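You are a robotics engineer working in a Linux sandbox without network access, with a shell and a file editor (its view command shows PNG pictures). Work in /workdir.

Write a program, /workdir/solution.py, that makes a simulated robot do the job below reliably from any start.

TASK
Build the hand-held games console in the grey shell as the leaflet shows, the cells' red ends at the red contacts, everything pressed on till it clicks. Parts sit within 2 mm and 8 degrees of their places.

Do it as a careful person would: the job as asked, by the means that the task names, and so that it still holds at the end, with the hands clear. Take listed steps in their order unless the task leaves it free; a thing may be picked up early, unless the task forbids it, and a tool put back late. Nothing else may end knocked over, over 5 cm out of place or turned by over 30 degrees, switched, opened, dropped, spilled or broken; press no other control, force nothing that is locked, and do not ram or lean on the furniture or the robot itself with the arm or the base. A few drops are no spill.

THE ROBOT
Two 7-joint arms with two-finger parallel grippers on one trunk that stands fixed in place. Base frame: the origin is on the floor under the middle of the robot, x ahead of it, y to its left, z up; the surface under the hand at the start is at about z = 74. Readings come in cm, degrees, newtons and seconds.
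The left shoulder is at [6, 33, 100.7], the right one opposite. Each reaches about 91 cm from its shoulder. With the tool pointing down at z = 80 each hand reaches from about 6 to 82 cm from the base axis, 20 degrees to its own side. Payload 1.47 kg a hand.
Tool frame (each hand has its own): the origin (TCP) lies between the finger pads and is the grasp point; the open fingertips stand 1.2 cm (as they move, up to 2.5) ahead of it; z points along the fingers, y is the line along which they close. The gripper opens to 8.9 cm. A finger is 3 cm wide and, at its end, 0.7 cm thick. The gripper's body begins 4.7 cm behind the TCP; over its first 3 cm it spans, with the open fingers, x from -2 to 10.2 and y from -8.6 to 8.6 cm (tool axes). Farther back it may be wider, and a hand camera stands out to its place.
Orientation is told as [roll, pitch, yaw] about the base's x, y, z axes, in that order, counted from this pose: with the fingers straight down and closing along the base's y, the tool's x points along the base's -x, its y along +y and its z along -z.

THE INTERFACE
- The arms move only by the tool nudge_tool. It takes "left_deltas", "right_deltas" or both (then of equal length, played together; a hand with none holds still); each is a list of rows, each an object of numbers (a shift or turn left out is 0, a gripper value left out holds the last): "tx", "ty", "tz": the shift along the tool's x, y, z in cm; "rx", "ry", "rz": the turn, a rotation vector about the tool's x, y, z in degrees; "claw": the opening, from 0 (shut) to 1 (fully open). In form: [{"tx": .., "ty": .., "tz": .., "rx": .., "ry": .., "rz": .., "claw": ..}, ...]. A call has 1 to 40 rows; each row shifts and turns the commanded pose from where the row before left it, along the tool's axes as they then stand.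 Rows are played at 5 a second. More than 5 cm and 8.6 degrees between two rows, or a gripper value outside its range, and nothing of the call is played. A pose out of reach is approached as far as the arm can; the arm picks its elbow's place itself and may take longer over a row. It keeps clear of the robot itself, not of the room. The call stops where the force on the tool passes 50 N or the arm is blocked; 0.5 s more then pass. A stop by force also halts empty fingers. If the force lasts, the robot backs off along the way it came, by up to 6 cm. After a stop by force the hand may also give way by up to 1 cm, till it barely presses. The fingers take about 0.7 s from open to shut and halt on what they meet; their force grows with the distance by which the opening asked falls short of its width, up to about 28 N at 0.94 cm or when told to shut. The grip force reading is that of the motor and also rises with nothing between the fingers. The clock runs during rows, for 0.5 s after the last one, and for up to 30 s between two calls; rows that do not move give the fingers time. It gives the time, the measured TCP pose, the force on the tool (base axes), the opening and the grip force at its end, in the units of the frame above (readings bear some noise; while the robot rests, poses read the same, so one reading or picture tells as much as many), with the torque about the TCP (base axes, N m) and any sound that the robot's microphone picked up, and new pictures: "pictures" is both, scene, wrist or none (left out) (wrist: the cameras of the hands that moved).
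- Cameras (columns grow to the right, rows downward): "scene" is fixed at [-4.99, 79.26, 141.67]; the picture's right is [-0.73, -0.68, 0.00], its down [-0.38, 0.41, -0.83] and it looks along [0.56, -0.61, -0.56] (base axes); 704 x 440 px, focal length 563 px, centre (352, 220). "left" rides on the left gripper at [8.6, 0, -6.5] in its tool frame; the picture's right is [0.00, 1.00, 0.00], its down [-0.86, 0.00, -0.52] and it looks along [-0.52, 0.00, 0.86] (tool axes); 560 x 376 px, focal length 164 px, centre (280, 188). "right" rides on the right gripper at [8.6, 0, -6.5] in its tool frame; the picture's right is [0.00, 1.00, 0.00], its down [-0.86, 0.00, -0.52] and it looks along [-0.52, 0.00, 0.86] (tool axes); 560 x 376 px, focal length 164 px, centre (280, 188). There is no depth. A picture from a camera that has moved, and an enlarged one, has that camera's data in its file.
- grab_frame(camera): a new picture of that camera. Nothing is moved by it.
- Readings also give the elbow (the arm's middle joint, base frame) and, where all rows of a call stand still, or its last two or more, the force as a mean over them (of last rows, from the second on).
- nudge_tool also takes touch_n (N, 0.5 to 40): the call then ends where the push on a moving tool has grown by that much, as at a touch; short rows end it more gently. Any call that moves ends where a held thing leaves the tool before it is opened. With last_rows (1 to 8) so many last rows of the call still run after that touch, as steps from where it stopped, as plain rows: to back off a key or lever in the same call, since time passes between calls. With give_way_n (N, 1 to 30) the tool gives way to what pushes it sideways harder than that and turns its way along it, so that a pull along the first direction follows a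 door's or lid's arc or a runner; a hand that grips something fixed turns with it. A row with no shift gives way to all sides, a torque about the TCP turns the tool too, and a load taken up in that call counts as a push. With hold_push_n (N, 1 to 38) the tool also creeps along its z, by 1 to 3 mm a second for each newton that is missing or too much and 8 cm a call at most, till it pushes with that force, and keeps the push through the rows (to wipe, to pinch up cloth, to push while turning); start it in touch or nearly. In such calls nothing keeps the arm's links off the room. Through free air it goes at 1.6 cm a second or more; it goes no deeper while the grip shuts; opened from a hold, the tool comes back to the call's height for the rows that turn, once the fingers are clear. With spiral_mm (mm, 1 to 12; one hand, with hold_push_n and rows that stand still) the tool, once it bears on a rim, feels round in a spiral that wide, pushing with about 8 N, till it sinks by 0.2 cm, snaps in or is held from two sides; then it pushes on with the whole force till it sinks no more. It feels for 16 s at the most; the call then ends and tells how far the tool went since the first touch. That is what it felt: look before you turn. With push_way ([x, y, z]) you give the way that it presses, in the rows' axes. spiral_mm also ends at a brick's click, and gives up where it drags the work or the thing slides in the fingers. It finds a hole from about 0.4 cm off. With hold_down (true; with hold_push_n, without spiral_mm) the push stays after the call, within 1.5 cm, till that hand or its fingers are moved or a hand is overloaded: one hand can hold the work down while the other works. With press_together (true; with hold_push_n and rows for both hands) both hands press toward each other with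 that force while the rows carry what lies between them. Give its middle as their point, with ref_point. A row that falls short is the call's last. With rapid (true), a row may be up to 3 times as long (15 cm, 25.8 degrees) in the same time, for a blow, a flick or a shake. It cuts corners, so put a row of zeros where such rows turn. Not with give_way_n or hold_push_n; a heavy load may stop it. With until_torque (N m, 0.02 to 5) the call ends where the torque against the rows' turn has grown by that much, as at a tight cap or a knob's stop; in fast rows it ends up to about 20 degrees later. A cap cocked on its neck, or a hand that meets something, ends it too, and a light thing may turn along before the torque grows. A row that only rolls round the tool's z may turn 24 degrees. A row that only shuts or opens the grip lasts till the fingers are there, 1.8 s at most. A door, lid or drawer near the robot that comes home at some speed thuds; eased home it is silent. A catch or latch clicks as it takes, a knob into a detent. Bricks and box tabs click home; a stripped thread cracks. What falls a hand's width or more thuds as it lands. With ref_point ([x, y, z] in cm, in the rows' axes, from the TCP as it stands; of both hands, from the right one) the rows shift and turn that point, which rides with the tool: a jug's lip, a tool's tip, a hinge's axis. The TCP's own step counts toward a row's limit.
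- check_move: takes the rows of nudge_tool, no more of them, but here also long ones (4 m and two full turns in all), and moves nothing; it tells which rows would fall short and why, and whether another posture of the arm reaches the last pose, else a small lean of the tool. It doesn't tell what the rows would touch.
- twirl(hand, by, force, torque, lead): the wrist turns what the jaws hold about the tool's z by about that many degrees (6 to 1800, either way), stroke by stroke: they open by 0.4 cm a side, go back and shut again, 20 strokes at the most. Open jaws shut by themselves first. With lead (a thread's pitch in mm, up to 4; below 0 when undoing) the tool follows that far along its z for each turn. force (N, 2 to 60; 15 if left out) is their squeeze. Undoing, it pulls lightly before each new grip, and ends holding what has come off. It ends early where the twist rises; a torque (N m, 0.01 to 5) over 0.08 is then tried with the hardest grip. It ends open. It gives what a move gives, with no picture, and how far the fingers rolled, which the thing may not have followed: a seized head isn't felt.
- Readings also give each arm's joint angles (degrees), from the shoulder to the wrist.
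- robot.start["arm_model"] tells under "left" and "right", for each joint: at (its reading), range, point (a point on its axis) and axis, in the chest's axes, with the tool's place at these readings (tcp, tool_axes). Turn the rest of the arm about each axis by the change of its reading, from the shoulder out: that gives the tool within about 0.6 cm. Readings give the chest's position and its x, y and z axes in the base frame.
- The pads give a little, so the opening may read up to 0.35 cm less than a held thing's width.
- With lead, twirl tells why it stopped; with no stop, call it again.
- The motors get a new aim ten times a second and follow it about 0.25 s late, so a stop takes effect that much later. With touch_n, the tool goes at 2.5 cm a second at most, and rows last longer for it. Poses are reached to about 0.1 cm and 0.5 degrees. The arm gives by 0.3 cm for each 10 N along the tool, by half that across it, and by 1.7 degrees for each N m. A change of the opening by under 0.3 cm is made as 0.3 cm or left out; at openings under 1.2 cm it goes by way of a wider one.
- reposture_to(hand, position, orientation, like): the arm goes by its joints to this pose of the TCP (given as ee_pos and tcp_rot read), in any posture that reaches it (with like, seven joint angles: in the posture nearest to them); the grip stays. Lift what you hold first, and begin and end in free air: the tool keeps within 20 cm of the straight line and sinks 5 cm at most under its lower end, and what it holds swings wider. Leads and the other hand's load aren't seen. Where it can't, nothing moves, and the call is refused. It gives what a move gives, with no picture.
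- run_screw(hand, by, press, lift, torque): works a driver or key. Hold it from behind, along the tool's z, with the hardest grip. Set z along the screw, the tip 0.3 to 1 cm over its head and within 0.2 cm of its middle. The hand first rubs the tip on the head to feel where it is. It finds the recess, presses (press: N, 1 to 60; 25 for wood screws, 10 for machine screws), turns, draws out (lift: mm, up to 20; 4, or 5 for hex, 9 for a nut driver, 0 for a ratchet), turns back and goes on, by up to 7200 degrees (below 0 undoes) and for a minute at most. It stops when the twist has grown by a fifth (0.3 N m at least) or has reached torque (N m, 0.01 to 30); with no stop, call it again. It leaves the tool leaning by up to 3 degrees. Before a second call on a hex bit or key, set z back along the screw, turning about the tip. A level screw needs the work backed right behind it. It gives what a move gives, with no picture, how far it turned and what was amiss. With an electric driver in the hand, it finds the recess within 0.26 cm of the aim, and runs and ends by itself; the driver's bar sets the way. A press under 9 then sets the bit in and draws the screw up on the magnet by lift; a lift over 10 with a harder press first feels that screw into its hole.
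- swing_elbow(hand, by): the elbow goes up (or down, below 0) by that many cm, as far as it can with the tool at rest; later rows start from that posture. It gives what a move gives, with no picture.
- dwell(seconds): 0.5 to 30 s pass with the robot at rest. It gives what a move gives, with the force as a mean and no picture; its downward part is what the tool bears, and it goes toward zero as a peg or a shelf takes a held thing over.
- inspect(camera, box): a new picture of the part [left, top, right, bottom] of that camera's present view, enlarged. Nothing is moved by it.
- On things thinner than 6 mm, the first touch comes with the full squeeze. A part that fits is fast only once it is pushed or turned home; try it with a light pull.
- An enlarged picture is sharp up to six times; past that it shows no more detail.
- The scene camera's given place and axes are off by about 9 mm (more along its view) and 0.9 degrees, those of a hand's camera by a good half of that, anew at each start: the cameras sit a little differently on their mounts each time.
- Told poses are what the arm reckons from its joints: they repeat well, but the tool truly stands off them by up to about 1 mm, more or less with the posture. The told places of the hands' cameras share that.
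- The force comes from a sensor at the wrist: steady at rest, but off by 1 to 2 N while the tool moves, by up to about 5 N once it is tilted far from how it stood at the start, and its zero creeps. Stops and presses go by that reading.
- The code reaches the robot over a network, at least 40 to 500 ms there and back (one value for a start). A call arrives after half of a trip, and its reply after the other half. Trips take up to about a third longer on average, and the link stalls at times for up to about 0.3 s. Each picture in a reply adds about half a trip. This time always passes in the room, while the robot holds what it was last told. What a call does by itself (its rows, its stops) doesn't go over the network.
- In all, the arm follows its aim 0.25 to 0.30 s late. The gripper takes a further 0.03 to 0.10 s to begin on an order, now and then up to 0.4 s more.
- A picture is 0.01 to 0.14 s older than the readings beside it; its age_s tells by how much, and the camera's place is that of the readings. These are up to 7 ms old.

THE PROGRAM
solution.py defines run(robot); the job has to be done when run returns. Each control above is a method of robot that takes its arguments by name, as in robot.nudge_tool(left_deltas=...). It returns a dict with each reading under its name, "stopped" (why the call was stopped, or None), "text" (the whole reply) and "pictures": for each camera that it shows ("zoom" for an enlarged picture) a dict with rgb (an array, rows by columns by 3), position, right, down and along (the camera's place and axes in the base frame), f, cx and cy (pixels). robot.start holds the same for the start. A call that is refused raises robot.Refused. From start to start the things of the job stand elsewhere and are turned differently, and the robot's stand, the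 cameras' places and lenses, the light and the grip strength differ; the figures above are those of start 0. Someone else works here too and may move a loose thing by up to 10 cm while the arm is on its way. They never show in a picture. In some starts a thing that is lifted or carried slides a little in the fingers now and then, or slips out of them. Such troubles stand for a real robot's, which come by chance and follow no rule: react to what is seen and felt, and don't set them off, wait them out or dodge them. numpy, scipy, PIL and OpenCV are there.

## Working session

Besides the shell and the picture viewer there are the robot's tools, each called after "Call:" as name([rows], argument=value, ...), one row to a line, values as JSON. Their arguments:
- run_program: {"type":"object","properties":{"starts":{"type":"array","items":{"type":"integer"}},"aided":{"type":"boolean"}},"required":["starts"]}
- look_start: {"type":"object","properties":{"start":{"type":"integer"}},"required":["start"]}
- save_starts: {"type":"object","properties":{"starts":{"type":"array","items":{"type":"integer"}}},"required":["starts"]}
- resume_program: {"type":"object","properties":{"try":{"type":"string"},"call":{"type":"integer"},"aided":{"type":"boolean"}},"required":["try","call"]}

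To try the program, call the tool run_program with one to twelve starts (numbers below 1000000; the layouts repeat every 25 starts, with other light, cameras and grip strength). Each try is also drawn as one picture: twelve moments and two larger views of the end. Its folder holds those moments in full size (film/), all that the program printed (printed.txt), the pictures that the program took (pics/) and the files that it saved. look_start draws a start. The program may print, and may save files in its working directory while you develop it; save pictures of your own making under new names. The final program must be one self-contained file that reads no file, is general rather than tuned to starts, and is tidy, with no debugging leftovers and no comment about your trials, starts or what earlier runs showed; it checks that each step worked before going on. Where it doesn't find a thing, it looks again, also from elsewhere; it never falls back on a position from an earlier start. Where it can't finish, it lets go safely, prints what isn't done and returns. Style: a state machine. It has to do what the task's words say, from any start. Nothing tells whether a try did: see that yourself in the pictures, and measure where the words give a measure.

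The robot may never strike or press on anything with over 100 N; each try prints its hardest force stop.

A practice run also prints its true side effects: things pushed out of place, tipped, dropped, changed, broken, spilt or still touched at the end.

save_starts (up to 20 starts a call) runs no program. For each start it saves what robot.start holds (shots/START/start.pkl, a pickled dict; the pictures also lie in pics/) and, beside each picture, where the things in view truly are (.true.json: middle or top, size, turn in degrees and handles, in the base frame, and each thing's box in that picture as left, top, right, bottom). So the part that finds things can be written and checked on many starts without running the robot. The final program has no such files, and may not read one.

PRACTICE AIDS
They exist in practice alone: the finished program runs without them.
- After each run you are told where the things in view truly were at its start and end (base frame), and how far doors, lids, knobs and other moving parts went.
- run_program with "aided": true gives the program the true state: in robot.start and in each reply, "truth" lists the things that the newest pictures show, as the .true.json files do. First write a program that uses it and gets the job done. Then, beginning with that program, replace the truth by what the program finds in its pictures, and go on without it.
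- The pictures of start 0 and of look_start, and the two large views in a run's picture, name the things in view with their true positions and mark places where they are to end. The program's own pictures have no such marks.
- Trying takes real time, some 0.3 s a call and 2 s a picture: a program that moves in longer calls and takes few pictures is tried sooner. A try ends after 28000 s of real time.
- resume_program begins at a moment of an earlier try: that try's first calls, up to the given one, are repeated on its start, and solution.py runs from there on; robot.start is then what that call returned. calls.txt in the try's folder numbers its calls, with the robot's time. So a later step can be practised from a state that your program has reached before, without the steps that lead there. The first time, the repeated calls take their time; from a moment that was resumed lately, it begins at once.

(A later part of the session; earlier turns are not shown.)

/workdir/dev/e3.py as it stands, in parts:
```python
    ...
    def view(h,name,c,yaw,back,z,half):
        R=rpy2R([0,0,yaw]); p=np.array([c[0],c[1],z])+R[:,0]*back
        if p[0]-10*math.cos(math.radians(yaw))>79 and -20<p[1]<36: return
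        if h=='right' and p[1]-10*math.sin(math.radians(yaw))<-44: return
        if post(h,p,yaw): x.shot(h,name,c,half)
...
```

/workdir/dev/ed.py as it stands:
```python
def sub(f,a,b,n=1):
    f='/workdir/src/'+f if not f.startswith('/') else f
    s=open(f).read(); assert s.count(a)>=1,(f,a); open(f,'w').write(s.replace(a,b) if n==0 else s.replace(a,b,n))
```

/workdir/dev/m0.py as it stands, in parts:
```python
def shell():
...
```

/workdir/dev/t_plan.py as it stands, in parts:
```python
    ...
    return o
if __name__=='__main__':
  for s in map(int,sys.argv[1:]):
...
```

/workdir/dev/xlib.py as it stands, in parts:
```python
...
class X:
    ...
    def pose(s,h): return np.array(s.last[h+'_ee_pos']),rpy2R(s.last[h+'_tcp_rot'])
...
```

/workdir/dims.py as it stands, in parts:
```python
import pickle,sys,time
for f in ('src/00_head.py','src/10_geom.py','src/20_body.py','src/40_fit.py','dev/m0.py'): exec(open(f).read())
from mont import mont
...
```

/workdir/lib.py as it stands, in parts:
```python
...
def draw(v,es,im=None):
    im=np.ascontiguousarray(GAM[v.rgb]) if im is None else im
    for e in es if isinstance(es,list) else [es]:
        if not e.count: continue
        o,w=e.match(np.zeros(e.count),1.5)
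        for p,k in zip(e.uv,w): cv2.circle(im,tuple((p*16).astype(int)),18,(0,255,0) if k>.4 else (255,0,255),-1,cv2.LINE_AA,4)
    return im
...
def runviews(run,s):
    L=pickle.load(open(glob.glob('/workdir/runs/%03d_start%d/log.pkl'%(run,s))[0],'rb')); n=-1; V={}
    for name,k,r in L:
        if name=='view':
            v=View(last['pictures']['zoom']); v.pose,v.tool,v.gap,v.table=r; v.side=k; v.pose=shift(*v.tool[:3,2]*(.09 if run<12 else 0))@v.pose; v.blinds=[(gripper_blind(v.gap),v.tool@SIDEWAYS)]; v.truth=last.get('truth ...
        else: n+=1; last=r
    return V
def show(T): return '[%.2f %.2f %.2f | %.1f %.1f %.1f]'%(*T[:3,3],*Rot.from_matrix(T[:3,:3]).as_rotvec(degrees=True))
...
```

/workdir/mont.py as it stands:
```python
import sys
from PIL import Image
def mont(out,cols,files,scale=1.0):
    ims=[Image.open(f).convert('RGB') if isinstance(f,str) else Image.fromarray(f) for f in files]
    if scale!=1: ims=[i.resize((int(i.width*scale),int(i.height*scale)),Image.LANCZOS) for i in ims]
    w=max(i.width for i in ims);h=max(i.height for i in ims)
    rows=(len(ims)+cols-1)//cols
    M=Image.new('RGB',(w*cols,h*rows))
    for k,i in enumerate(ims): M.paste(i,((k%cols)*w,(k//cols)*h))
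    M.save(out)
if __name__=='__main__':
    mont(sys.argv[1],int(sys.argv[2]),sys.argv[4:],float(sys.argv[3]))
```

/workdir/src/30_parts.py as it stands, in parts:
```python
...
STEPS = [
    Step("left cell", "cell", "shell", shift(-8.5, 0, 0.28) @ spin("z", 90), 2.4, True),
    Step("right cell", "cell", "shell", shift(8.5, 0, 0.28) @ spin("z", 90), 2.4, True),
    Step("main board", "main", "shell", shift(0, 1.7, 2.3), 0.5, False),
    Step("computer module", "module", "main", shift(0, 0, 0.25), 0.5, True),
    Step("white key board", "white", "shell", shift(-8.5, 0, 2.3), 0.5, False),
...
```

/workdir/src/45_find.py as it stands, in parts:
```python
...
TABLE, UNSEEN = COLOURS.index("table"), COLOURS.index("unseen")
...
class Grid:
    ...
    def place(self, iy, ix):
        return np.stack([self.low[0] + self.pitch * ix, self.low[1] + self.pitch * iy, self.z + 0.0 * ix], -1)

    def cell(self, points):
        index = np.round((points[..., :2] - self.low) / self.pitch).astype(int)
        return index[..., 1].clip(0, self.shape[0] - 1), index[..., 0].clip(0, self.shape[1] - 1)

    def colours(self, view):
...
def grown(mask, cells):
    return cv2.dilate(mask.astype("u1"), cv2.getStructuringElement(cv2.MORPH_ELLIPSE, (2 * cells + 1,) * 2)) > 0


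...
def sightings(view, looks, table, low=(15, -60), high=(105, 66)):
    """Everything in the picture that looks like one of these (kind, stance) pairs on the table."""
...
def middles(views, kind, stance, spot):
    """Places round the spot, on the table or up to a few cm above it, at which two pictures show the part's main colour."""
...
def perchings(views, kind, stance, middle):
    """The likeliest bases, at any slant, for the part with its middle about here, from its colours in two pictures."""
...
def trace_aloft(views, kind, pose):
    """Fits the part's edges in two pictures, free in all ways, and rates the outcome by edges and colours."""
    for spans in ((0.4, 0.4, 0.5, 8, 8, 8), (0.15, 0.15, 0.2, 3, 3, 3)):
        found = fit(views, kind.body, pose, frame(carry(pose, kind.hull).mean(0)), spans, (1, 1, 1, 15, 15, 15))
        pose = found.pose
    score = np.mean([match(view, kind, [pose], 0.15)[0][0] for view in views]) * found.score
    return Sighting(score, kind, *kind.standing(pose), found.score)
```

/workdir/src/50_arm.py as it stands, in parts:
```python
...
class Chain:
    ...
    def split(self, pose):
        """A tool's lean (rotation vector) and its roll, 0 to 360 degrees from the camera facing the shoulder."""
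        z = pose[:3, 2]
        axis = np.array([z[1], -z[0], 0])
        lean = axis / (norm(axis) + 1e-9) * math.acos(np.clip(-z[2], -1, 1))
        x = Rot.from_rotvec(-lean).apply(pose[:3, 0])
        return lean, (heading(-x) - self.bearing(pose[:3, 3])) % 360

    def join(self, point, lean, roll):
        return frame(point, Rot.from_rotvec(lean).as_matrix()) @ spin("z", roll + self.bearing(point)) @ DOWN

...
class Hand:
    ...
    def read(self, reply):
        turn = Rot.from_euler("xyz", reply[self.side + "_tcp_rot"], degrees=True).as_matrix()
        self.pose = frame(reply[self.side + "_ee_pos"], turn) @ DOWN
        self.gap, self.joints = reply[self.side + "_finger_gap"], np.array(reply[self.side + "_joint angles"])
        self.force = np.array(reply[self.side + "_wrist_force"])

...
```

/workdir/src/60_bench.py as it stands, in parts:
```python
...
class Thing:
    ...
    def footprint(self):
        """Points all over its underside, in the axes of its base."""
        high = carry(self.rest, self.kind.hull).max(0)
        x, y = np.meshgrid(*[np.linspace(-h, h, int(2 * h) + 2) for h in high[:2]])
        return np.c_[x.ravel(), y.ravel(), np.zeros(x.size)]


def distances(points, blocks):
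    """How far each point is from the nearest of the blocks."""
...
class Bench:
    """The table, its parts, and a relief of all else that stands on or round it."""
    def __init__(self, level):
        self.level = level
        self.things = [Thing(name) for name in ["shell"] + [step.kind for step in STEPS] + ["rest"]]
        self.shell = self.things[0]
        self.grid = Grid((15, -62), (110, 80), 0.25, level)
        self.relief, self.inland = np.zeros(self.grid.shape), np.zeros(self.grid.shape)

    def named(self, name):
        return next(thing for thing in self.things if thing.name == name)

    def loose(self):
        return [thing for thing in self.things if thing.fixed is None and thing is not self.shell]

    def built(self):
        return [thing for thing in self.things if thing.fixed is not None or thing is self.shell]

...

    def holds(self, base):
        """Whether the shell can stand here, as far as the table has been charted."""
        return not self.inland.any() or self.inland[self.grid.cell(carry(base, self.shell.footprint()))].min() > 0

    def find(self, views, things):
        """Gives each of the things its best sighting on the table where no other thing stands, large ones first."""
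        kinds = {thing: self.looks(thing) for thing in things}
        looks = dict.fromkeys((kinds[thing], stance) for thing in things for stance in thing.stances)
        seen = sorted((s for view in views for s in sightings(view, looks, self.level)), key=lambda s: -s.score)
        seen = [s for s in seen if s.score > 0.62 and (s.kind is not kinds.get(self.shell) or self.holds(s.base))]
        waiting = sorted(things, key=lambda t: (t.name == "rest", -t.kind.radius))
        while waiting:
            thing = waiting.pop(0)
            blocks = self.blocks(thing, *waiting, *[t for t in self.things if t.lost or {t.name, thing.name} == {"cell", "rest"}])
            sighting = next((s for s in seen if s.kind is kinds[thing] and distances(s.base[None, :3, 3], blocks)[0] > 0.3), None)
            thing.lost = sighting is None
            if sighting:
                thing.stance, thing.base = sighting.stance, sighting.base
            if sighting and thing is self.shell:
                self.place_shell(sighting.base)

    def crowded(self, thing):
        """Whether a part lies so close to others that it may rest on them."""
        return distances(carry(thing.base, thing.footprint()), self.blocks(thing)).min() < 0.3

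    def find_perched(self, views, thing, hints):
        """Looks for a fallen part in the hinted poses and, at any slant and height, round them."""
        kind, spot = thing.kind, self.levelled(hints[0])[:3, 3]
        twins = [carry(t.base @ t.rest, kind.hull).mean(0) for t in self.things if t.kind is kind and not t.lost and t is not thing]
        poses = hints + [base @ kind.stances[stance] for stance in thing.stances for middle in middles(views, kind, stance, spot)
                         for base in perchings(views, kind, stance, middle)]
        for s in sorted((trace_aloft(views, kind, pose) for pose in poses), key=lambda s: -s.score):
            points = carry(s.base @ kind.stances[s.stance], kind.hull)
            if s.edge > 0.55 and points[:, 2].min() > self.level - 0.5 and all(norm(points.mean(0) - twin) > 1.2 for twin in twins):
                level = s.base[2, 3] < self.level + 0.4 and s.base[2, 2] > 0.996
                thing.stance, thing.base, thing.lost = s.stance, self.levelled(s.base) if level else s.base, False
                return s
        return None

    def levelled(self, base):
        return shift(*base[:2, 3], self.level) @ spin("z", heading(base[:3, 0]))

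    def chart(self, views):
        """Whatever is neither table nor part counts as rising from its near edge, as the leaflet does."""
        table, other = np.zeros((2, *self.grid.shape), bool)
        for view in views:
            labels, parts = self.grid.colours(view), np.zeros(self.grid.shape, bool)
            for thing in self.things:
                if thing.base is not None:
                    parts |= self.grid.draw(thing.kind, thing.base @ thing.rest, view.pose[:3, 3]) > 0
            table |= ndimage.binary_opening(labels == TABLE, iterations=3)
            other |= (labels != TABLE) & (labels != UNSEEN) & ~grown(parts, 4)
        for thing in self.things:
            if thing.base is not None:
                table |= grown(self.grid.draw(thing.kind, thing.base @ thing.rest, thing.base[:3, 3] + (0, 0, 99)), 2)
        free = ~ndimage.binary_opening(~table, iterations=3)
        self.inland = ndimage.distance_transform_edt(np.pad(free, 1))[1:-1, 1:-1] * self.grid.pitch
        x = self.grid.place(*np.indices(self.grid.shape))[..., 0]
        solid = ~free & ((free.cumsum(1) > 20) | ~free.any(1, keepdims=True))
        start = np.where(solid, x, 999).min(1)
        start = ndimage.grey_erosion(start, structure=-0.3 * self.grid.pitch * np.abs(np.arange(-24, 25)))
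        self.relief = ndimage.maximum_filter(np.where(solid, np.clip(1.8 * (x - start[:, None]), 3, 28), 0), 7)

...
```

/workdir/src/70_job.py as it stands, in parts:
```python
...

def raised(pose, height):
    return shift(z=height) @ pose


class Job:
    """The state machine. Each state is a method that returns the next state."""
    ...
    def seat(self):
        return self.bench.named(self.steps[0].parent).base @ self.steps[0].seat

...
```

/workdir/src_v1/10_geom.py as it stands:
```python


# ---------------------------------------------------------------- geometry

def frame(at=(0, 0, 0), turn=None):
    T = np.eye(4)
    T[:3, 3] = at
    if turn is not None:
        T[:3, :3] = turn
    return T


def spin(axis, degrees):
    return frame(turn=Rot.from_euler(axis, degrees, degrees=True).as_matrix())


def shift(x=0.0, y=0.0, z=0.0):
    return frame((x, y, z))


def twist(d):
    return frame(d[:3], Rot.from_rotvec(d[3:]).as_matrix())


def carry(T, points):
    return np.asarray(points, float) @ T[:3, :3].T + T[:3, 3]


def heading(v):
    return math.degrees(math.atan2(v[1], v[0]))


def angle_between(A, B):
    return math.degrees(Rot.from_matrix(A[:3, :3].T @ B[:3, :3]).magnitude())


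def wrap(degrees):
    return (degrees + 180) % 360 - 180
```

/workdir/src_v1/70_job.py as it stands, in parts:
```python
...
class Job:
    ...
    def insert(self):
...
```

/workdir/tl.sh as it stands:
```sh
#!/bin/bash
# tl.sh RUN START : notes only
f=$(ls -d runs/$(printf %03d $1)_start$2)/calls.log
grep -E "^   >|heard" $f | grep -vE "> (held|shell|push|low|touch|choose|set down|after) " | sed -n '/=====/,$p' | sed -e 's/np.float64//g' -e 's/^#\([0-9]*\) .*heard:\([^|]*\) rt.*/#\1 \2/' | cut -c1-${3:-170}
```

```bash
cd /workdir; ./tl.sh 14 11 150 | awk '/TORTURE DROP left thumb/{f=1} f' | cut -c1-150 | head -40; ./tl.sh 14 10 150 | awk '/TORTURE DROP screen/{f=1} f' | cut -c1-150 | head -12; cat lib.py | head -60
```

```text
   > TORTURE DROP left thumb cap any [-0.86 2.70 5.82 | -0.0 -0.3 -156.8]
   > DROPPED cap
   > search level cap True upright [47.79 -2.56 74.00 | 0.0 0.0 32.3]
   > perched cap ((0.35), 0.69) [47.79 -2.56 78.35 | 0.0 0.0 32.3]
   > search cap False upright [47.76 -2.16 78.39 | 1.3 0.7 32.3]
   > TRUTH grey thumb cap [41.4, 9.8, 74.8] 81.0 0 [74.0, 75.6]
   > TRUTH grey thumb cap [47.8, -2.3, 79.0] -100.0 0 [78.2, 79.8]
   > ===== left thumb cap stage right 0.2
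   > relocate perched cap 0.7
   > ===== left thumb cap seat right 0.3
   > relocate cap [('u', 0.93, 0.75), ('u', 0.93, 0.75), ('l', 0.79, 0.41), ('l', 0.74, 0.35), ('i', 0.79, 0.42)] [0.02 0.04 0.00 | -0.0 -0.0 -0.2]
#844  snap
   > ===== right thumb cap seat right 0.7
   > relocate cap [('u', 0.93, 0.75), ('u', 0.93, 0.75)] [-0.21 0.10 -0.00 | -0.0 -0.0 -0.0]
   > TORTURE DROP right thumb cap any [7.73 -2.45 7.02 | 0.2 -0.0 -159.2]
   > DROPPED cap
   > search level cap False lying [37.68 9.53 74.00 | -0.0 0.0 105.4]
   > search cap False lying [37.68 9.53 74.00 | -0.0 0.0 105.4]
   > TRUTH grey thumb cap [37.7, 9.4, 75.0] -163.0 92 [73.5, 76.4]
   > TRUTH grey thumb cap [55.3, -0.5, 79.1] -138.0 0 [78.3, 79.9]
   > ===== right thumb cap stage right 0.4
   > relocate cap [('l', 0.8, 0.54), ('l', 0.74, 0.38), ('u', 0.73, 0.35), ('l', 0.74, 0.39), ('l', 0.8, 0.54), ('i', 0.71, 0.33)] [0.04 0.01 0.00 | -
   > ===== right thumb cap seat right 0.4
   > relocate cap [('u', 0.87, 0.75), ('u', 0.86, 0.75), ('l', 0.72, 0.4), ('l', 0.68, 0.34), ('i', 0.73, 0.39)] [0.00 -0.00 -0.00 | -0.0 -0.0 -140.3]
#900  snap
   > TORTURE DROP screen cover seat [-0.16 1.74 5.28 | 0.5 -0.5 179.6]
   > DROPPED screen
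   > search level screen False upright [22.01 1.68 74.00 | 0.0 0.0 90.2]
   > search screen False upright [22.01 1.68 74.00 | 0.0 0.0 90.2]
   > TRUTH black screen cover [43.5, 11.1, 77.4] -174.0 0 [76.4, 78.3]
   > ===== screen cover seat left 0.8
   > relocate screen [('u', 0.22, 0.14)] [0.33 -0.05 0.00 | -0.0 -0.0 -0.1]
   > search level screen True upright [22.01 1.68 74.00 | 0.0 0.0 90.2]
   > perched screen None [22.01 1.68 76.40 | 0.0 0.0 90.2]
   > search screen True upright [22.01 1.68 74.00 | 0.0 0.0 90.2]
   > TRUTH black screen cover [43.5, 11.1, 77.4] -174.0 0 [76.4, 78.3]
   > cell lying False [51.92 13.69 74.28 | -0.0 -0.0 -84.1]
import pickle,sys,time,glob,json
for f in sorted(glob.glob('/workdir/src/[0-8]*.py')): exec(compile(open(f).read(),f,'exec'))
from mont import mont
np.set_printoptions(precision=3,suppress=True,linewidth=170)
GAM=(255*(np.arange(256)/255)**0.6).astype('u1')
def draw(v,es,im=None):
    im=np.ascontiguousarray(GAM[v.rgb]) if im is None else im
    for e in es if isinstance(es,list) else [es]:
        if not e.count: continue
        o,w=e.match(np.zeros(e.count),1.5)
        for p,k in zip(e.uv,w): cv2.circle(im,tuple((p*16).astype(int)),18,(0,255,0) if k>.4 else (255,0,255),-1,cv2.LINE_AA,4)
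    return im
def runlog(n):
    d=glob.glob('/workdir/runs/%03d_*'%n)[0]; return pickle.load(open(d+'/log.pkl','rb'))
def toolpose(r,side):
    return frame(r[side+'_ee_pos'],Rot.from_euler('xyz',r[side+'_tcp_rot'],degrees=True).as_matrix())@DOWN
def dimjac(e,P,pose):
    J=np.zeros((e.count,len(P),7)); g=e.slope@pose[:3,:3]
    for j,(row,s) in enumerate(zip(e.rows,g)):
        k=int(row[6]); p=P[k]; L=int(row[7]); d=row[:2]-(p.x,p.y)
        if L: n=np.array([row[4],-row[3]])
        else:
            n=d-np.sign(d)*(p.hx-p.r,p.hy-p.r); n=n/(norm(n)+1e-9)
        J[j,k,0],J[j,k,1]=s[0],s[1]
        if L==ord('i'): J[j,k,6]=-s[:2]@n
        if p.r==p.hx==p.hy: J[j,k,2]=s[:2]@n
        else:
            J[j,k,2]=s[0]*np.sign(d[0]); J[j,k,3]=s[1]*np.sign(d[1])
        if L==ord('b'): J[j,k,4]=s[2]
        elif L: J[j,k,5]=s[2]
    return J.reshape(e.count,-1)
def survey_views(s,run=9):
    L=pickle.load(open('/workdir/runs/%03d_start%d/log.pkl'%(run,s),'rb')); cal={k:r for n,k,r in L if n=='cal'}
    off={h:L[0][2]['pictures'][h]['position']-(toolpose(L[0][2],h)@MOUNT)[:3,3] for h in cal}
    V=[];T={}
    for n,k,r in L:
        if n=='cal': continue
        for t in r.get('truth') or []: T[(t['name'],round(t['centre'][0]),round(t['centre'][1]))]=t
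        if n=='inspect' and k['box'][1]==0:
            h=k['camera']; p=r['pictures']['zoom']; v=View(dict(p,position=p['position']-off[h]),cal[h]); v.blinds=[(gripper_blind(8.88),v.told@inv(MOUNT)@SIDEWAYS)]; V.append(v)
    return V,list(T.values())
KIND={'grey console shell':'shell','green main board':'main','white key board':'white','purple key board':'purple','teal lithium cell':'cell','blue computer module':'module','black direction pad':'pad','red button':'red','yellow button':'yellow','orange grip cover':'orange','cream grip cover':'cream','black screen cover':'screen','grey thumb cap':'cap','cream cell rest':'rest'}
def runviews(run,s):
    L=pickle.load(open(glob.glob('/workdir/runs/%03d_start%d/log.pkl'%(run,s))[0],'rb')); n=-1; V={}
    for name,k,r in L:
        if name=='view':
            v=View(last['pictures']['zoom']); v.pose,v.tool,v.gap,v.table=r; v.side=k; v.pose=shift(*v.tool[:3,2]*(.09 if run<12 else 0))@v.pose; v.blinds=[(gripper_blind(v.gap),v.tool@SIDEWAYS)]; v.truth=last.get('truth'); V[n]=v
        else: n+=1; last=r
    return V
def show(T): return '[%.2f %.2f %.2f | %.1f %.1f %.1f]'%(*T[:3,3],*Rot.from_matrix(T[:3,:3]).as_rotvec(degrees=True))
PAL=dict(table=(90,130,100),dark=(40,40,40),light=(230,230,230),cream=(230,210,160),green=(0,150,0),teal=(0,200,200),blue=(0,0,255),purple=(150,0,200),red=(255,0,0),yellow=(255,255,0),orange=(255,130,0),unseen=(0,0,0))
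def labelpic(v): return np.array([PAL[c] for c in COLOURS],'u1')[colour_labels(v)]
def tagged(run,s,tag):
    """(call, words, view) for each note with this tag, with the view taken last"""
    V=runviews(run,s); out=[]; n=None; title=None
    for l in open(glob.glob('/workdir/runs/%03d_start%d/calls.log'%(run,s))[0]):
        w=l.split()
        if l[0]=='#' and w[2]=='inspe': n=int(w[0][1:])
        if w[0]=='>' and w[1]==tag: out.append((n,w[2:],V[n]))
    return out
```

```bash
cd /workdir; grep -nE "heard|TORTURE|TRUTH (red|yel)" runs/014_start4/calls.log | sed -e 's/\(t[0-9.]*\) .*heard/\1 heard/' | cut -c1-150 | tail -14; grep -h -o "heard:.*rt" runs/01[1-4]*/calls.log | sed 's/ rt$//' | cut -c1-80 | sort | uniq -c | sort -rn | head; grep -h "left the tool" runs/01[1-4]*/calls.log | cut -c1-250; python - <<'EOF'
import pickle
L=pickle.load(open('runs/014_start4/log.pkl','rb'))
n=-1
for name,k,r in L:
    if name=='view': continue
    n+=1
    if name=='inspect' and 330<n<440:
        print(n,[(t['name'][:6],t['centre'],t['foot_top_z']) for t in r.get('truth') or [] if t['name'][:3] in('red','yel','pur')])
EOF
```

```text
87:#58 t106.5 heard: snap rt4.2
121:#80 t136.8 heard: snap rt3.2
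189:#122 t188.1 heard: snap rt3.7
231:   > TORTURE DROP white key board any [-12.09 -1.11 4.93 | -0.2 -0.1 -17.6]
312:   > TORTURE DROP purple key board seat [8.49 -0.12 3.71 | -0.0 0.1 0.1]
432:   > TORTURE DROP yellow button seat [7.63 -2.07 5.87 | -0.1 0.0 -89.9]
445:   > TRUTH yellow button [51.7, 5.9, 77.8] 149.0 0 [76.9, 78.8]
462:   > TRUTH yellow button [51.7, 5.9, 77.8] 149.0 0 [76.9, 78.8]
493:   > TRUTH yellow button [44.1, 11.6, 77.8] -142.0 0 [76.9, 78.8]
537:#359 t539.1 heard: snap rt4.5
586:   > TORTURE DROP red button seat [9.33 -0.66 5.86 | 0.1 0.1 135.2]
599:   > TRUTH red button [42.7, 13.5, 77.8] 38.0 0 [76.9, 78.8]
617:   > TRUTH red button [42.7, 13.5, 77.8] 38.0 0 [76.9, 78.8]
     96 heard: snap
      8 heard: snap | hardest press of base, trunk or arm so far: 170 N
      2 heard: thud | hardest press of base, trunk or arm so far: 51 N
      2 heard: snap | stopped in row 5 (left hand): the force on the tool changed by as 
      2 heard: snap | stopped in row 5 (left hand): it sank and bears again, or is held 
      1 heard: thud
      1 heard: snap | stopped in row 5 (right hand): it sank and bears again, or is held
#279 t512.1 nudge {'rapid': True} r n18 [46.5, -15.45, 79.02] [0.3, -14.2, -34.0] F[-0.7, -0.3, 0.1] g0.00/23 J3 117 J7 -131 hardest press of base, trunk or arm so far: 170 N | stopped in row 1 (right hand): the held thing left the tool; the commande
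   > MISHAP stopped in row 1 (right hand): the held thing left the tool; the commanded pose is now the measured one
331 [('purple', [42.0, 12.5, 77.6], [76.3, 79.0]), ('red bu', [65.6, -3.0, 74.7], [73.8, 75.6]), ('yellow', [44.1, 11.6, 77.8], [76.9, 78.8])]
346 [('purple', [42.0, 12.6, 77.6], [76.3, 79.0]), ('red bu', [65.6, -3.0, 74.7], [73.8, 75.6]), ('yellow', [51.8, 25.9, 74.9], [74.0, 75.9])]
353 [('purple', [42.0, 12.6, 77.6], [76.3, 79.0]), ('red bu', [65.6, -3.0, 74.7], [73.8, 75.6]), ('yellow', [44.1, 11.8, 80.8], [79.9, 81.8])]
355 [('purple', [42.0, 12.6, 77.6], [76.3, 79.0]), ('red bu', [65.6, -3.0, 74.7], [73.8, 75.6]), ('yellow', [44.0, 11.6, 79.3], [78.3, 80.2])]
363 [('purple', [42.0, 12.6, 77.6], [76.3, 79.0]), ('red bu', [65.6, -3.0, 74.7], [73.8, 75.6]), ('yellow', [44.1, 11.7, 77.7], [76.8, 78.6])]
366 [('purple', [42.0, 12.6, 77.6], [76.3, 79.0]), ('red bu', [65.6, -3.0, 74.7], [73.8, 75.6]), ('yellow', [44.1, 11.7, 77.7], [76.8, 78.6])]
390 [('purple', [42.0, 12.6, 77.6], [76.3, 79.0]), ('red bu', [48.7, 21.6, 74.9], [74.0, 75.9]), ('yellow', [44.1, 11.7, 77.7], [76.8, 78.6])]
401 [('purple', [42.0, 12.6, 77.6], [76.3, 79.0]), ('red bu', [42.7, 13.5, 77.8], [76.9, 78.8]), ('yellow', [44.1, 11.6, 77.7], [76.8, 78.6])]
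403 [('purple', [42.0, 12.6, 77.6], [76.3, 79.0]), ('red bu', [42.7, 13.5, 77.8], [76.9, 78.8]), ('yellow', [44.1, 11.6, 77.7], [76.8, 78.6])]
407 [('purple', [42.0, 12.6, 77.6], [76.3, 79.0]), ('red bu', [42.7, 13.5, 77.8], [76.9, 78.8]), ('yellow', [44.1, 11.6, 77.7], [76.8, 78.6])]
411 [('purple', [42.0, 12.6, 77.6], [76.3, 79.0]), ('red bu', [42.7, 13.5, 77.8], [76.9, 78.8]), ('yellow', [44.1, 11.6, 77.7], [76.8, 78.6])]
413 [('purple', [42.0, 12.6, 77.6], [76.3, 79.0]), ('red bu', [42.7, 13.5, 77.8], [76.9, 78.8]), ('yellow', [44.1, 11.6, 77.7], [76.8, 78.6])]
417 [('purple', [42.0, 12.6, 77.6], [76.3, 79.0]), ('red bu', [42.7, 13.5, 77.8], [76.9, 78.8]), ('yellow', [44.1, 11.6, 77.7], [76.8, 78.6])]
432 [('purple', [49.1, 28.6, 75.3], [74.0, 76.7]), ('red bu', [50.0, 28.0, 75.5], [74.6, 76.5]), ('yellow', [48.4, 26.5, 75.4], [74.5, 76.3])]
```

```bash
cd /workdir; cat > t.py <<'EOF'
import pickle,glob,numpy as np
# jumps of things while no hand is near
for f in sorted(glob.glob('runs/01[1-4]_start*/log.pkl')):
    L=pickle.load(open(f,'rb')); last={}; path=[]; n=-1
    for name,k,r in L:
        if name=='view': continue
        n+=1
        if 'left_ee_pos' in r: path.append((n,r['left_ee_pos'],r['right_ee_pos']))
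        for t in r.get('truth') or []:
            if t['name'] in('teal lithium cell','grey thumb cap'): continue
            c=np.array(t['centre'])
            if t['name'] in last:
                n0,c0=last[t['name']]
                if np.linalg.norm(c-c0)>1.0 and c0[2]<75.7 and c[2]<75.7:
                    P=np.array([p for m,a,b in path if m>=n0-1 for p in (a,b)])
                    low=P[P[:,2]<c0[2]+4.5]
                    d=np.linalg.norm(low[:,:2]-c0[:2],axis=1).min() if len(low) else 99
                    if d>7: print(f[5:17],t['name'],n0,n,c0,c,round(d,1))
            last[t['name']]=(n,c)
EOF
python t.py
```

```text
011_start4/l grey console shell 161 162 [40.3  3.6 75.4] [41.2  4.3 75.4] 7.9
011_start4/l grey console shell 271 272 [41.6  4.5 75.4] [41.9  5.5 75.4] 8.0
011_start4/l grey console shell 321 322 [42.8  5.  75.4] [43.9  5.8 75.4] 99
011_start4/l red button 405 406 [39.8 -7.3 74.7] [38.8 -8.7 74.7] 99
011_start6/l grey console shell 38 39 [36.   4.  75.4] [36.1  2.9 75.4] 8.5
014_start11/ grey console shell 24 25 [57.8 14.6 75.4] [62.2 11.3 75.4] 99
014_start7/l black direction pad 479 480 [43.2 22.3 75.5] [42.  23.8 75.5] 99
```

```bash
cd /workdir; cp -r src src_v2; python - <<'EOF'
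import sys; sys.path.insert(0,'dev')
from ed import sub
B='60_bench.py'; J='70_job.py'
# ---- bench
sub(B,"""        self.relief, self.inland = np.zeros(self.grid.shape), np.zeros(self.grid.shape)
""","""        self.relief, self.inland = np.zeros(self.grid.shape), np.zeros(self.grid.shape)
        self.refuted = []       # places where a close picture didn't show the part that was expected
""")
sub(B,'''    def holds(self, base):
        """Whether the shell can stand here, as far as the table has been charted."""
        return not self.inland.any() or self.inland[self.grid.cell(carry(base, self.shell.footprint()))].min() > 0
''','''    def holds(self, thing, base):
        """Whether the table, as far as it has been charted, reaches under a part at this place, or under all of the shell."""
        if thing is self.shell:
            return not self.inland.any() or self.inland[self.grid.cell(carry(base, thing.footprint()))].min() > 0
        row, column = self.grid.cell(base[:3, 3])
        return not self.inland[row].any() or self.inland[row, :column + 1].any()

    def trust(self, sighting):
        """A sighting's score, lessened for each time that its place has been refuted."""
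        return sighting.score * 0.9 ** sum(norm(sighting.base[:3, 3] - place) < 1.5 for place in self.refuted)
''')
sub(B,"""        seen = sorted((s for view in views for s in sightings(view, looks, self.level)), key=lambda s: -s.score)
        seen = [s for s in seen if s.score > 0.62 and (s.kind is not kinds.get(self.shell) or self.holds(s.base))]
""","""        seen = sorted((s for view in views for s in sightings(view, looks, self.level) if self.trust(s) > 0.62), key=self.trust, reverse=True)
""")
sub(B,"""            sighting = next((s for s in seen if s.kind is kinds[thing] and distances(s.base[None, :3, 3], blocks)[0] > 0.3), None)
""","""            sighting = next((s for s in seen if s.kind is kinds[thing] and self.holds(thing, s.base)
                             and distances(s.base[None, :3, 3], blocks)[0] > 0.3), None)
""")
s=open('src/'+B).read(); a=s.index("    def find_perched"); b=s.index("    def levelled")
s=s[:a]+'''    def find_perched(self, views, thing, place, seat):
        """Looks for a fallen part on its seat, at that height on this place, and at any slant and height round the place."""
        kind, level, mounted = thing.kind, self.levelled(place), thing.kind.stances[thing.mounting]
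        twins = [carry(t.base @ t.rest, kind.hull).mean(0) for t in self.things if t.kind is kind and not t.lost and t is not thing]
        blocks = np.vstack([t.blocks() for t in self.built()])
        seated = [raised(base, 0.1) @ mounted for base in (seat, frame(seat[:3, 3], level[:3, :3]))]
        others = [raised(level, seat[2, 3] - self.level + height) @ mounted for height in (0.1, 0.7)]
        others += [base @ kind.stances[stance] for stance in thing.stances for middle in middles(views, kind, stance, level[:3, 3])
                   for base in perchings(views, kind, stance, middle)]
        rated = [(odds, trace_aloft(views, kind, pose)) for odds, poses in ((1.2, seated), (1, others)) for pose in poses]
        for _, s in sorted(rated, key=lambda pair: -pair[0] * self.trust(pair[1])):
            points = carry(s.base @ kind.stances[s.stance], kind.hull)
            self.dbg.append((_, s, distances(points, blocks).min()))  # DEV
            solid = points[:, 2].min() > self.level - 0.5 and distances(points, blocks).min() > -0.7
            if s.edge > 0.55 and solid and all(norm(points.mean(0) - twin) > 1.2 for twin in twins):
                flat = s.base[2, 3] < self.level + 0.4 and s.base[2, 2] > 0.996
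                thing.stance, thing.base, thing.lost = s.stance, self.levelled(s.base) if flat else s.base, False
                return

'''+s[b:]
s=s.replace("        self.refuted = []  ","        self.dbg = []  # DEV\n        self.refuted = []  ")
s=s.replace("        table, other = np.zeros((2, *self.grid.shape), bool)\n        for view in views:\n            labels, parts = self.grid.colours(view), np.zeros(self.grid.shape, bool)\n            for thing in self.things:\n                if thing.base is not None:\n                    parts |= self.grid.draw(thing.kind, thing.base @ thing.rest, view.pose[:3, 3]) > 0\n            table |= ndimage.binary_opening(labels == TABLE, iterations=3)\n            other |= (labels != TABLE) & (labels != UNSEEN) & ~grown(parts, 4)\n",
"        table = np.any([ndimage.binary_opening(self.grid.colours(view) == TABLE, iterations=3) for view in views], 0)\n")
open('src/'+B,'w').write(s)
# raised moves to geometry
sub(J,'''def raised(pose, height):
    return shift(z=height) @ pose


''','')
sub('10_geom.py','def twist(d):','''def raised(pose, height):
    return shift(z=height) @ pose


def twist(d):''')
EOF
sed -n '/def chart/,/def clears/p' src/60_bench.py
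cat > t.py <<'EOF'
from lib import *
import re
def cases(run,s):
    V=runviews(run,s); S=pickle.load(open('runs/%03d_start%d/states.pkl'%(run,s),'rb')); lines=open('runs/%03d_start%d/calls.log'%(run,s)).read().split('\n')
    ins=[]; state=None; out=[]
    for i,l in enumerate(lines):
        w=l.split()
        if l.startswith('#') and len(w)>2 and w[2]=='inspe': ins.append(int(w[0][1:]))
        if l.startswith('   > choose at'): state=int(w[3])
        if l.startswith('   > search level') and w[3]!='shell':
            out.append((S[state],w[3],[V[n] for n in ins[-2:]],[x for x in lines[i+1:i+5] if 'TRUTH' in x],state))
    return out
def bench_of(S):
    b=Bench(74.)
    for t,x in zip(b.things,S['things']): t.stance,t.base,t.fixed,t.lost,t.stances=x
    b.relief,b.inland=S['relief'].astype(float),S['inland'].astype(float); return b
if __name__=='__main__':
  for a in sys.argv[1:]:
    run,s=map(int,a.split(':'))
    for S,name,views,truth,n in cases(run,s):
        b=bench_of(S); step=STEPS[len(STEPS)-S['n']]
        t=next(t for t in b.loose() if t.name==name and t.lost); seat=b.named(step.parent).base@step.seat; place=t.base; t0=time.time()
        b.find(views,[t])
        if t.lost or b.crowded(t): b.find_perched(views,t,place,seat)
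        print(a,n,name,'LOST' if t.lost else t.stance[0]+show(t.base),' '.join('%.1f/%.2f/%.2f/%.1f'%(o,x.score,x.edge,d) for o,x,d in b.dbg[:3]),'|',[re.sub(r'.*?\[','[',x,1) for x in truth if 'rest' not in x],'%.0fs'%(time.time()-t0),flush=True)
EOF
cp t.py dev/t_perch.py; (python t.py 14:4 14:11 > v/a.txt &  python t.py 14:7 14:10 > v/b.txt; wait); cat v/a.txt v/b.txt | cut -c1-190
```

```text
    def chart(self, views):
        """Whatever is neither table nor part counts as rising from its near edge, as the leaflet does."""
        table = np.any([ndimage.binary_opening(self.grid.colours(view) == TABLE, iterations=3) for view in views], 0)
        for thing in self.things:
            if thing.base is not None:
                table |= grown(self.grid.draw(thing.kind, thing.base @ thing.rest, thing.base[:3, 3] + (0, 0, 99)), 2)
        free = ~ndimage.binary_opening(~table, iterations=3)
        self.inland = ndimage.distance_transform_edt(np.pad(free, 1))[1:-1, 1:-1] * self.grid.pitch
        x = self.grid.place(*np.indices(self.grid.shape))[..., 0]
        solid = ~free & ((free.cumsum(1) > 20) | ~free.any(1, keepdims=True))
        start = np.where(solid, x, 999).min(1)
        start = ndimage.grey_erosion(start, structure=-0.3 * self.grid.pitch * np.abs(np.arange(-24, 25)))
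        self.relief = ndimage.maximum_filter(np.where(solid, np.clip(1.8 * (x - start[:, None]), 3, 28), 0), 7)

    def clears(self, points):
14:4 154 white u[30.48 -0.90 74.00 | -0.0 -0.0 15.6]  | ['[30.5, -0.9, 75.3] 15.0 0 [74.0, 76.7]'] 1s
14:4 209 purple u[51.42 7.82 76.85 | -0.1 -6.8 19.7] 1.2/0.56/0.72/0.2 | ['[51.3, 7.9, 78.1] 20.0 9 [76.2, 80.0]'] 12s
14:4 294 yellow u[51.66 6.00 77.10 | 1.6 3.1 -69.5] 1.2/0.46/0.67/-0.0 | ['[51.7, 5.9, 77.8] 149.0 0 [76.9, 78.8]'] 8s
14:4 303 yellow u[51.78 5.98 77.16 | 2.1 -0.3 20.5] 1.2/0.41/0.58/0.1 | ['[51.7, 5.9, 77.8] 149.0 0 [76.9, 78.8]'] 11s
14:4 322 yellow u[44.18 11.67 76.99 | -0.5 -2.4 -0.3] 1.2/0.47/0.66/-0.0 | ['[44.1, 11.6, 77.8] -142.0 0 [76.9, 78.8]'] 12s
14:4 398 red u[42.77 13.51 76.85 | 4.1 0.6 90.1] 1.0/0.54/0.75/-0.9 1.0/0.54/0.75/-1.0 1.0/0.54/0.75/-1.0 | ['[42.7, 13.5, 77.8] 38.0 0 [76.9, 78.8]'] 5s
14:4 407 red u[42.71 13.46 76.94 | 0.8 0.1 90.1] 1.2/0.53/0.74/-0.0 | ['[42.7, 13.5, 77.8] 38.0 0 [76.9, 78.8]'] 6s
14:11 245 white u[52.02 17.12 76.91 | -0.9 3.1 -50.7] 1.2/0.61/0.73/0.2 | ['[52.0, 17.1, 78.1] -51.0 2 [76.6, 79.6]'] 14s
14:11 299 purple u[61.46 1.72 76.70 | 0.9 3.6 -80.3] 1.0/0.58/0.75/0.3 | ['[61.5, 1.5, 78.0] -81.0 2 [76.6, 79.5]'] 12s
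14:11 383 yellow u[60.76 2.91 77.18 | -0.7 0.9 -140.2] 1.2/0.43/0.62/-0.1 | ['[60.7, 2.9, 77.8] 29.0 0 [76.9, 78.8]'] 13s
14:11 393 yellow u[60.62 3.12 77.01 | 2.4 0.8 -0.8] 1.2/0.49/0.70/0.0 | ['[60.7, 2.9, 77.8] 29.0 0 [76.9, 78.8]'] 15s
14:11 413 yellow u[48.86 -3.60 76.87 | 4.5 0.8 0.3] 1.2/0.48/0.65/0.0 | ['[48.9, -3.5, 77.8] -11.0 0 [76.9, 78.8]'] 10s
14:11 423 yellow u[48.80 -3.39 76.97 | 1.8 2.6 -0.1] 1.2/0.48/0.71/-0.2 | ['[48.9, -3.5, 77.8] -11.0 0 [76.9, 78.8]'] 12s
14:11 508 red u[47.32 -8.02 74.00 | 0.0 0.0 -0.1] 1.0/0.71/0.76/0.3 | ['[47.4, -8.1, 74.9] -68.0 0 [74.0, 75.9]'] 8s
14:11 560 pad l[45.22 13.13 74.00 | 0.0 0.0 -1.5] 1.0/0.57/0.69/-0.0 | ['[45.2, 13.2, 75.5] 163.0 103 [73.6, 77.3]'] 48s
14:11 580 pad l[45.14 13.09 74.00 | 0.0 0.0 -1.5]  | ['[45.2, 13.0, 75.5] 148.0 105 [73.4, 77.5]'] 5s
14:11 659 orange u[54.64 1.28 76.46 | -2.1 -1.0 -169.8] 1.2/0.63/0.75/-0.1 | ['[54.6, 1.4, 77.4] -170.0 0 [76.4, 78.3]'] 6s
14:11 711 cream u[39.62 1.84 76.85 | -23.2 -39.3 -143.9] 1.0/0.64/0.77/0.3 | ['[39.8, 2.2, 77.4] -155.0 34 [73.7, 81.1]'] 6s
14:11 761 screen u[50.08 0.64 78.27 | 1.2 -4.4 35.1] 1.0/0.58/0.76/0.7 | ['[50.1, 0.5, 79.2] 35.0 4 [77.9, 80.6]'] 4s
14:11 811 cap u[47.76 -2.16 78.39 | 1.3 0.7 32.3] 1.0/0.74/0.83/5.2 1.0/0.74/0.83/5.2 1.0/0.74/0.83/5.2 | ['[41.4, 9.8, 74.8] 81.0 0 [74.0, 75.6]', '[47.8, -2.3, 79.0] -100.0 0 [78.2, 79.8]'
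14:11 859 cap l[37.68 9.53 74.00 | -0.0 0.0 105.4]  | ['[37.7, 9.4, 75.0] -163.0 92 [73.5, 76.4]', '[55.3, -0.5, 79.1] -138.0 0 [78.3, 79.9]'] 1s
14:7 148 white u[50.99 2.37 76.42 | -2.1 -0.8 168.9] 1.2/0.64/0.76/0.2 | ['[51.0, 2.4, 77.6] 169.0 0 [76.3, 79.0]'] 22s
14:7 214 purple u[40.27 10.50 74.00 | -0.0 -0.0 -137.2] 1.0/0.55/0.69/0.7 | ['[40.3, 10.6, 75.3] -137.0 0 [74.0, 76.7]'] 11s
14:7 288 yellow u[42.49 1.44 78.05 | 0.4 3.5 0.6] 1.0/0.49/0.66/0.2 | ['[42.5, 1.5, 78.8] -57.0 0 [77.9, 79.8]'] 6s
14:7 359 red u[33.77 6.64 76.95 | -1.0 2.1 168.7] 1.2/0.50/0.69/0.0 | ['[33.8, 6.7, 77.8] -18.0 0 [76.9, 78.8]'] 5s
14:7 379 red u[44.97 13.24 77.52 | -0.6 -8.4 99.8] 1.2/0.48/0.75/0.4 | ['[45.0, 13.3, 77.8] -86.0 0 [76.9, 78.8]'] 1s
14:7 428 red u[44.98 13.26 76.93 | 0.4 1.5 99.9] 1.2/0.56/0.79/-0.0 | ['[45.0, 13.3, 77.8] -86.0 0 [76.9, 78.8]'] 6s
14:7 480 pad l[42.06 23.74 74.00 | 0.0 -0.0 27.0]  | ['[42.0, 23.8, 75.5] -71.0 105 [73.1, 77.8]'] 5s
14:7 537 orange u[47.51 -4.51 76.35 | 2.0 -0.7 99.6] 1.2/0.69/0.82/-0.2 | ['[47.5, -4.5, 77.4] 100.0 0 [76.4, 78.3]'] 8s
14:7 588 cream u[47.88 5.47 76.15 | 25.2 20.4 126.7] 1.0/0.66/0.79/0.1 | ['[48.3, 5.6, 77.0] 127.0 26 [73.8, 80.2]'] 9s
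14:7 635 screen u[70.32 -9.09 74.00 | 0.0 -0.0 87.4]  | ['[70.4, -9.1, 75.0] -92.0 0 [74.0, 75.9]'] 1s
14:7 652 screen u[44.44 3.41 76.34 | 0.2 1.1 99.6] 1.2/0.63/0.78/-0.1 | ['[44.5, 3.5, 77.4] -80.0 0 [76.4, 78.3]'] 7s
14:7 661 screen LOST 1.0/0.15/0.23/19.4 1.0/0.15/0.23/19.6 1.2/0.00/0.00/0.2 | ['[44.5, 3.5, 77.4] -80.0 0 [76.4, 78.3]'] 1s
14:7 692 screen LOST 1.0/0.13/0.19/19.7 1.0/0.12/0.21/20.4 1.2/0.00/0.00/0.2 | ['[44.5, 3.5, 77.4] -80.0 0 [76.4, 78.3]'] 1s
14:7 721 screen LOST 1.0/0.14/0.25/43.3 1.0/0.13/0.24/43.3 1.0/0.09/0.15/57.5 | ['[44.5, 3.5, 77.4] -80.0 0 [76.4, 78.3]'] 5s
14:7 742 screen LOST 1.0/0.14/0.26/41.8 1.0/0.14/0.25/40.9 1.0/0.09/0.15/54.2 | ['[40.3, 3.8, 77.4] -80.0 0 [76.4, 78.3]'] 6s
14:7 773 screen u[40.00 3.55 77.11 | -3.6 5.4 99.1] 1.2/0.42/0.69/-0.1 | ['[40.3, 3.8, 77.4] -80.0 0 [76.4, 78.3]'] 2s
14:10 88 main u[73.77 30.06 74.00 | -0.0 -0.0 -71.3]  | ['[73.6, 30.0, 74.4] -71.0 0 [74.0, 74.9]'] 1s
14:10 114 main u[42.34 12.18 75.94 | -14.0 -7.0 -169.1] 1.2/0.51/0.69/-0.1 | ['[42.4, 12.3, 76.7] -170.0 0 [76.3, 77.2]'] 9s
14:10 131 main u[43.07 9.91 76.61 | -1.0 -2.9 -172.9] 1.0/0.53/0.68/0.2 | ['[42.9, 10.0, 76.7] -173.0 0 [76.3, 77.2]'] 8s
14:10 158 main u[43.09 11.11 76.61 | -0.7 2.4 -172.8] 1.0/0.56/0.73/0.2 | ['[43.0, 11.1, 76.7] -173.0 0 [76.3, 77.2]'] 9s
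14:10 230 white u[47.94 11.92 77.06 | 11.8 -0.7 162.2] 1.0/0.60/0.70/0.4 | ['[48.0, 11.9, 78.2] 162.0 8 [76.5, 80.0]'] 12s
14:10 285 purple u[34.44 11.86 76.71 | -1.0 0.2 -173.4] 1.2/0.48/0.65/0.2 | ['[34.3, 11.9, 77.6] -173.0 0 [76.3, 79.0]'] 10s
14:10 373 yellow l[32.18 19.53 74.00 | -0.0 -0.0 -79.4]  | ['[32.0, 19.6, 74.7] -168.0 97 [73.7, 75.8]'] 1s
14:10 447 red u[37.98 9.25 76.93 | 1.9 4.2 -0.0] 1.0/0.54/0.72/0.4 | ['[37.9, 9.3, 77.6] 127.0 0 [76.6, 78.5]'] 7s
14:10 498 pad l[42.17 18.46 74.00 | -0.0 0.0 22.3]  | ['[42.1, 18.5, 75.5] -59.0 105 [73.1, 77.8]'] 4s
14:10 545 orange u[73.91 48.63 74.00 | 0.0 0.0 -117.4]  | ['[73.8, 48.6, 75.0] -118.0 0 [74.0, 75.9]'] 1s
14:10 562 orange u[51.56 13.78 76.35 | -2.4 -1.1 -173.8] 1.2/0.65/0.78/-0.1 | ['[51.5, 13.8, 77.4] -174.0 0 [76.4, 78.3]'] 9s
14:10 608 cream u[73.45 -27.79 74.00 | -0.0 0.0 27.7]  | ['[73.4, -27.6, 75.0] 28.0 0 [74.0, 75.9]'] 1s
14:10 625 cream u[34.64 11.78 77.08 | -1.5 5.5 -166.7] 1.2/0.56/0.82/0.2 | ['[34.6, 11.8, 77.9] -167.0 5 [76.6, 79.2]'] 9s
14:10 671 screen u[71.77 20.65 74.00 | -0.0 0.0 71.1]  | ['[71.7, 20.7, 75.0] -109.0 0 [74.0, 75.9]'] 1s
14:10 689 screen u[43.64 11.03 76.46 | 0.8 -1.1 -174.0] 1.2/0.61/0.68/0.1 | ['[43.5, 11.1, 77.4] -174.0 0 [76.4, 78.3]'] 6s
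14:10 697 screen LOST 1.0/0.17/0.27/7.6 1.0/0.16/0.25/7.6 1.2/0.08/0.14/-0.2 | ['[43.5, 11.1, 77.4] -174.0 0 [76.4, 78.3]'] 1s
14:10 743 screen LOST 1.0/0.15/0.25/7.6 1.0/0.15/0.24/7.6 1.2/0.09/0.17/-0.6 | ['[43.5, 11.1, 77.4] -174.0 0 [76.4, 78.3]'] 1s
14:10 761 screen LOST 1.0/0.17/0.27/9.6 1.0/0.15/0.25/9.7 1.2/0.00/0.00/0.2 | ['[45.9, 2.2, 77.4] 180.0 0 [76.4, 78.3]'] 1s
14:10 787 screen LOST 1.0/0.17/0.27/9.6 1.0/0.17/0.27/9.6 1.2/0.00/0.00/0.2 | ['[45.9, 2.2, 77.4] 180.0 0 [76.4, 78.3]'] 1s/workdir/t.py:25: DeprecationWarning: 'count' is passed as positional argument
  print(a,n,name,'LOST' if t.lost else t.stance[0]+show(t.base),' '.join('%.1f/%.2f/%.2f/%.1f'%(o,x.score,x.edge,d) for o,x,d in b.dbg[:3]),'|',[re.sub(r'.*?\[','[',x,1) for x in truth if 'rest' not in x],'%.0fs'%(time.time()-t0),flush=True)
/workdir/t.py:25: DeprecationWarning: 'count' is passed as positional argument
  print(a,n,name,'LOST' if t.lost else t.stance[0]+show(t.base),' '.join('%.1f/%.2f/%.2f/%.1f'%(o,x.score,x.edge,d) for o,x,d in b.dbg[:3]),'|',[re.sub(r'.*?\[','[',x,1) for x in truth if 'rest' not in x],'%.0fs'%(time.time()-t0),flush=True)
```

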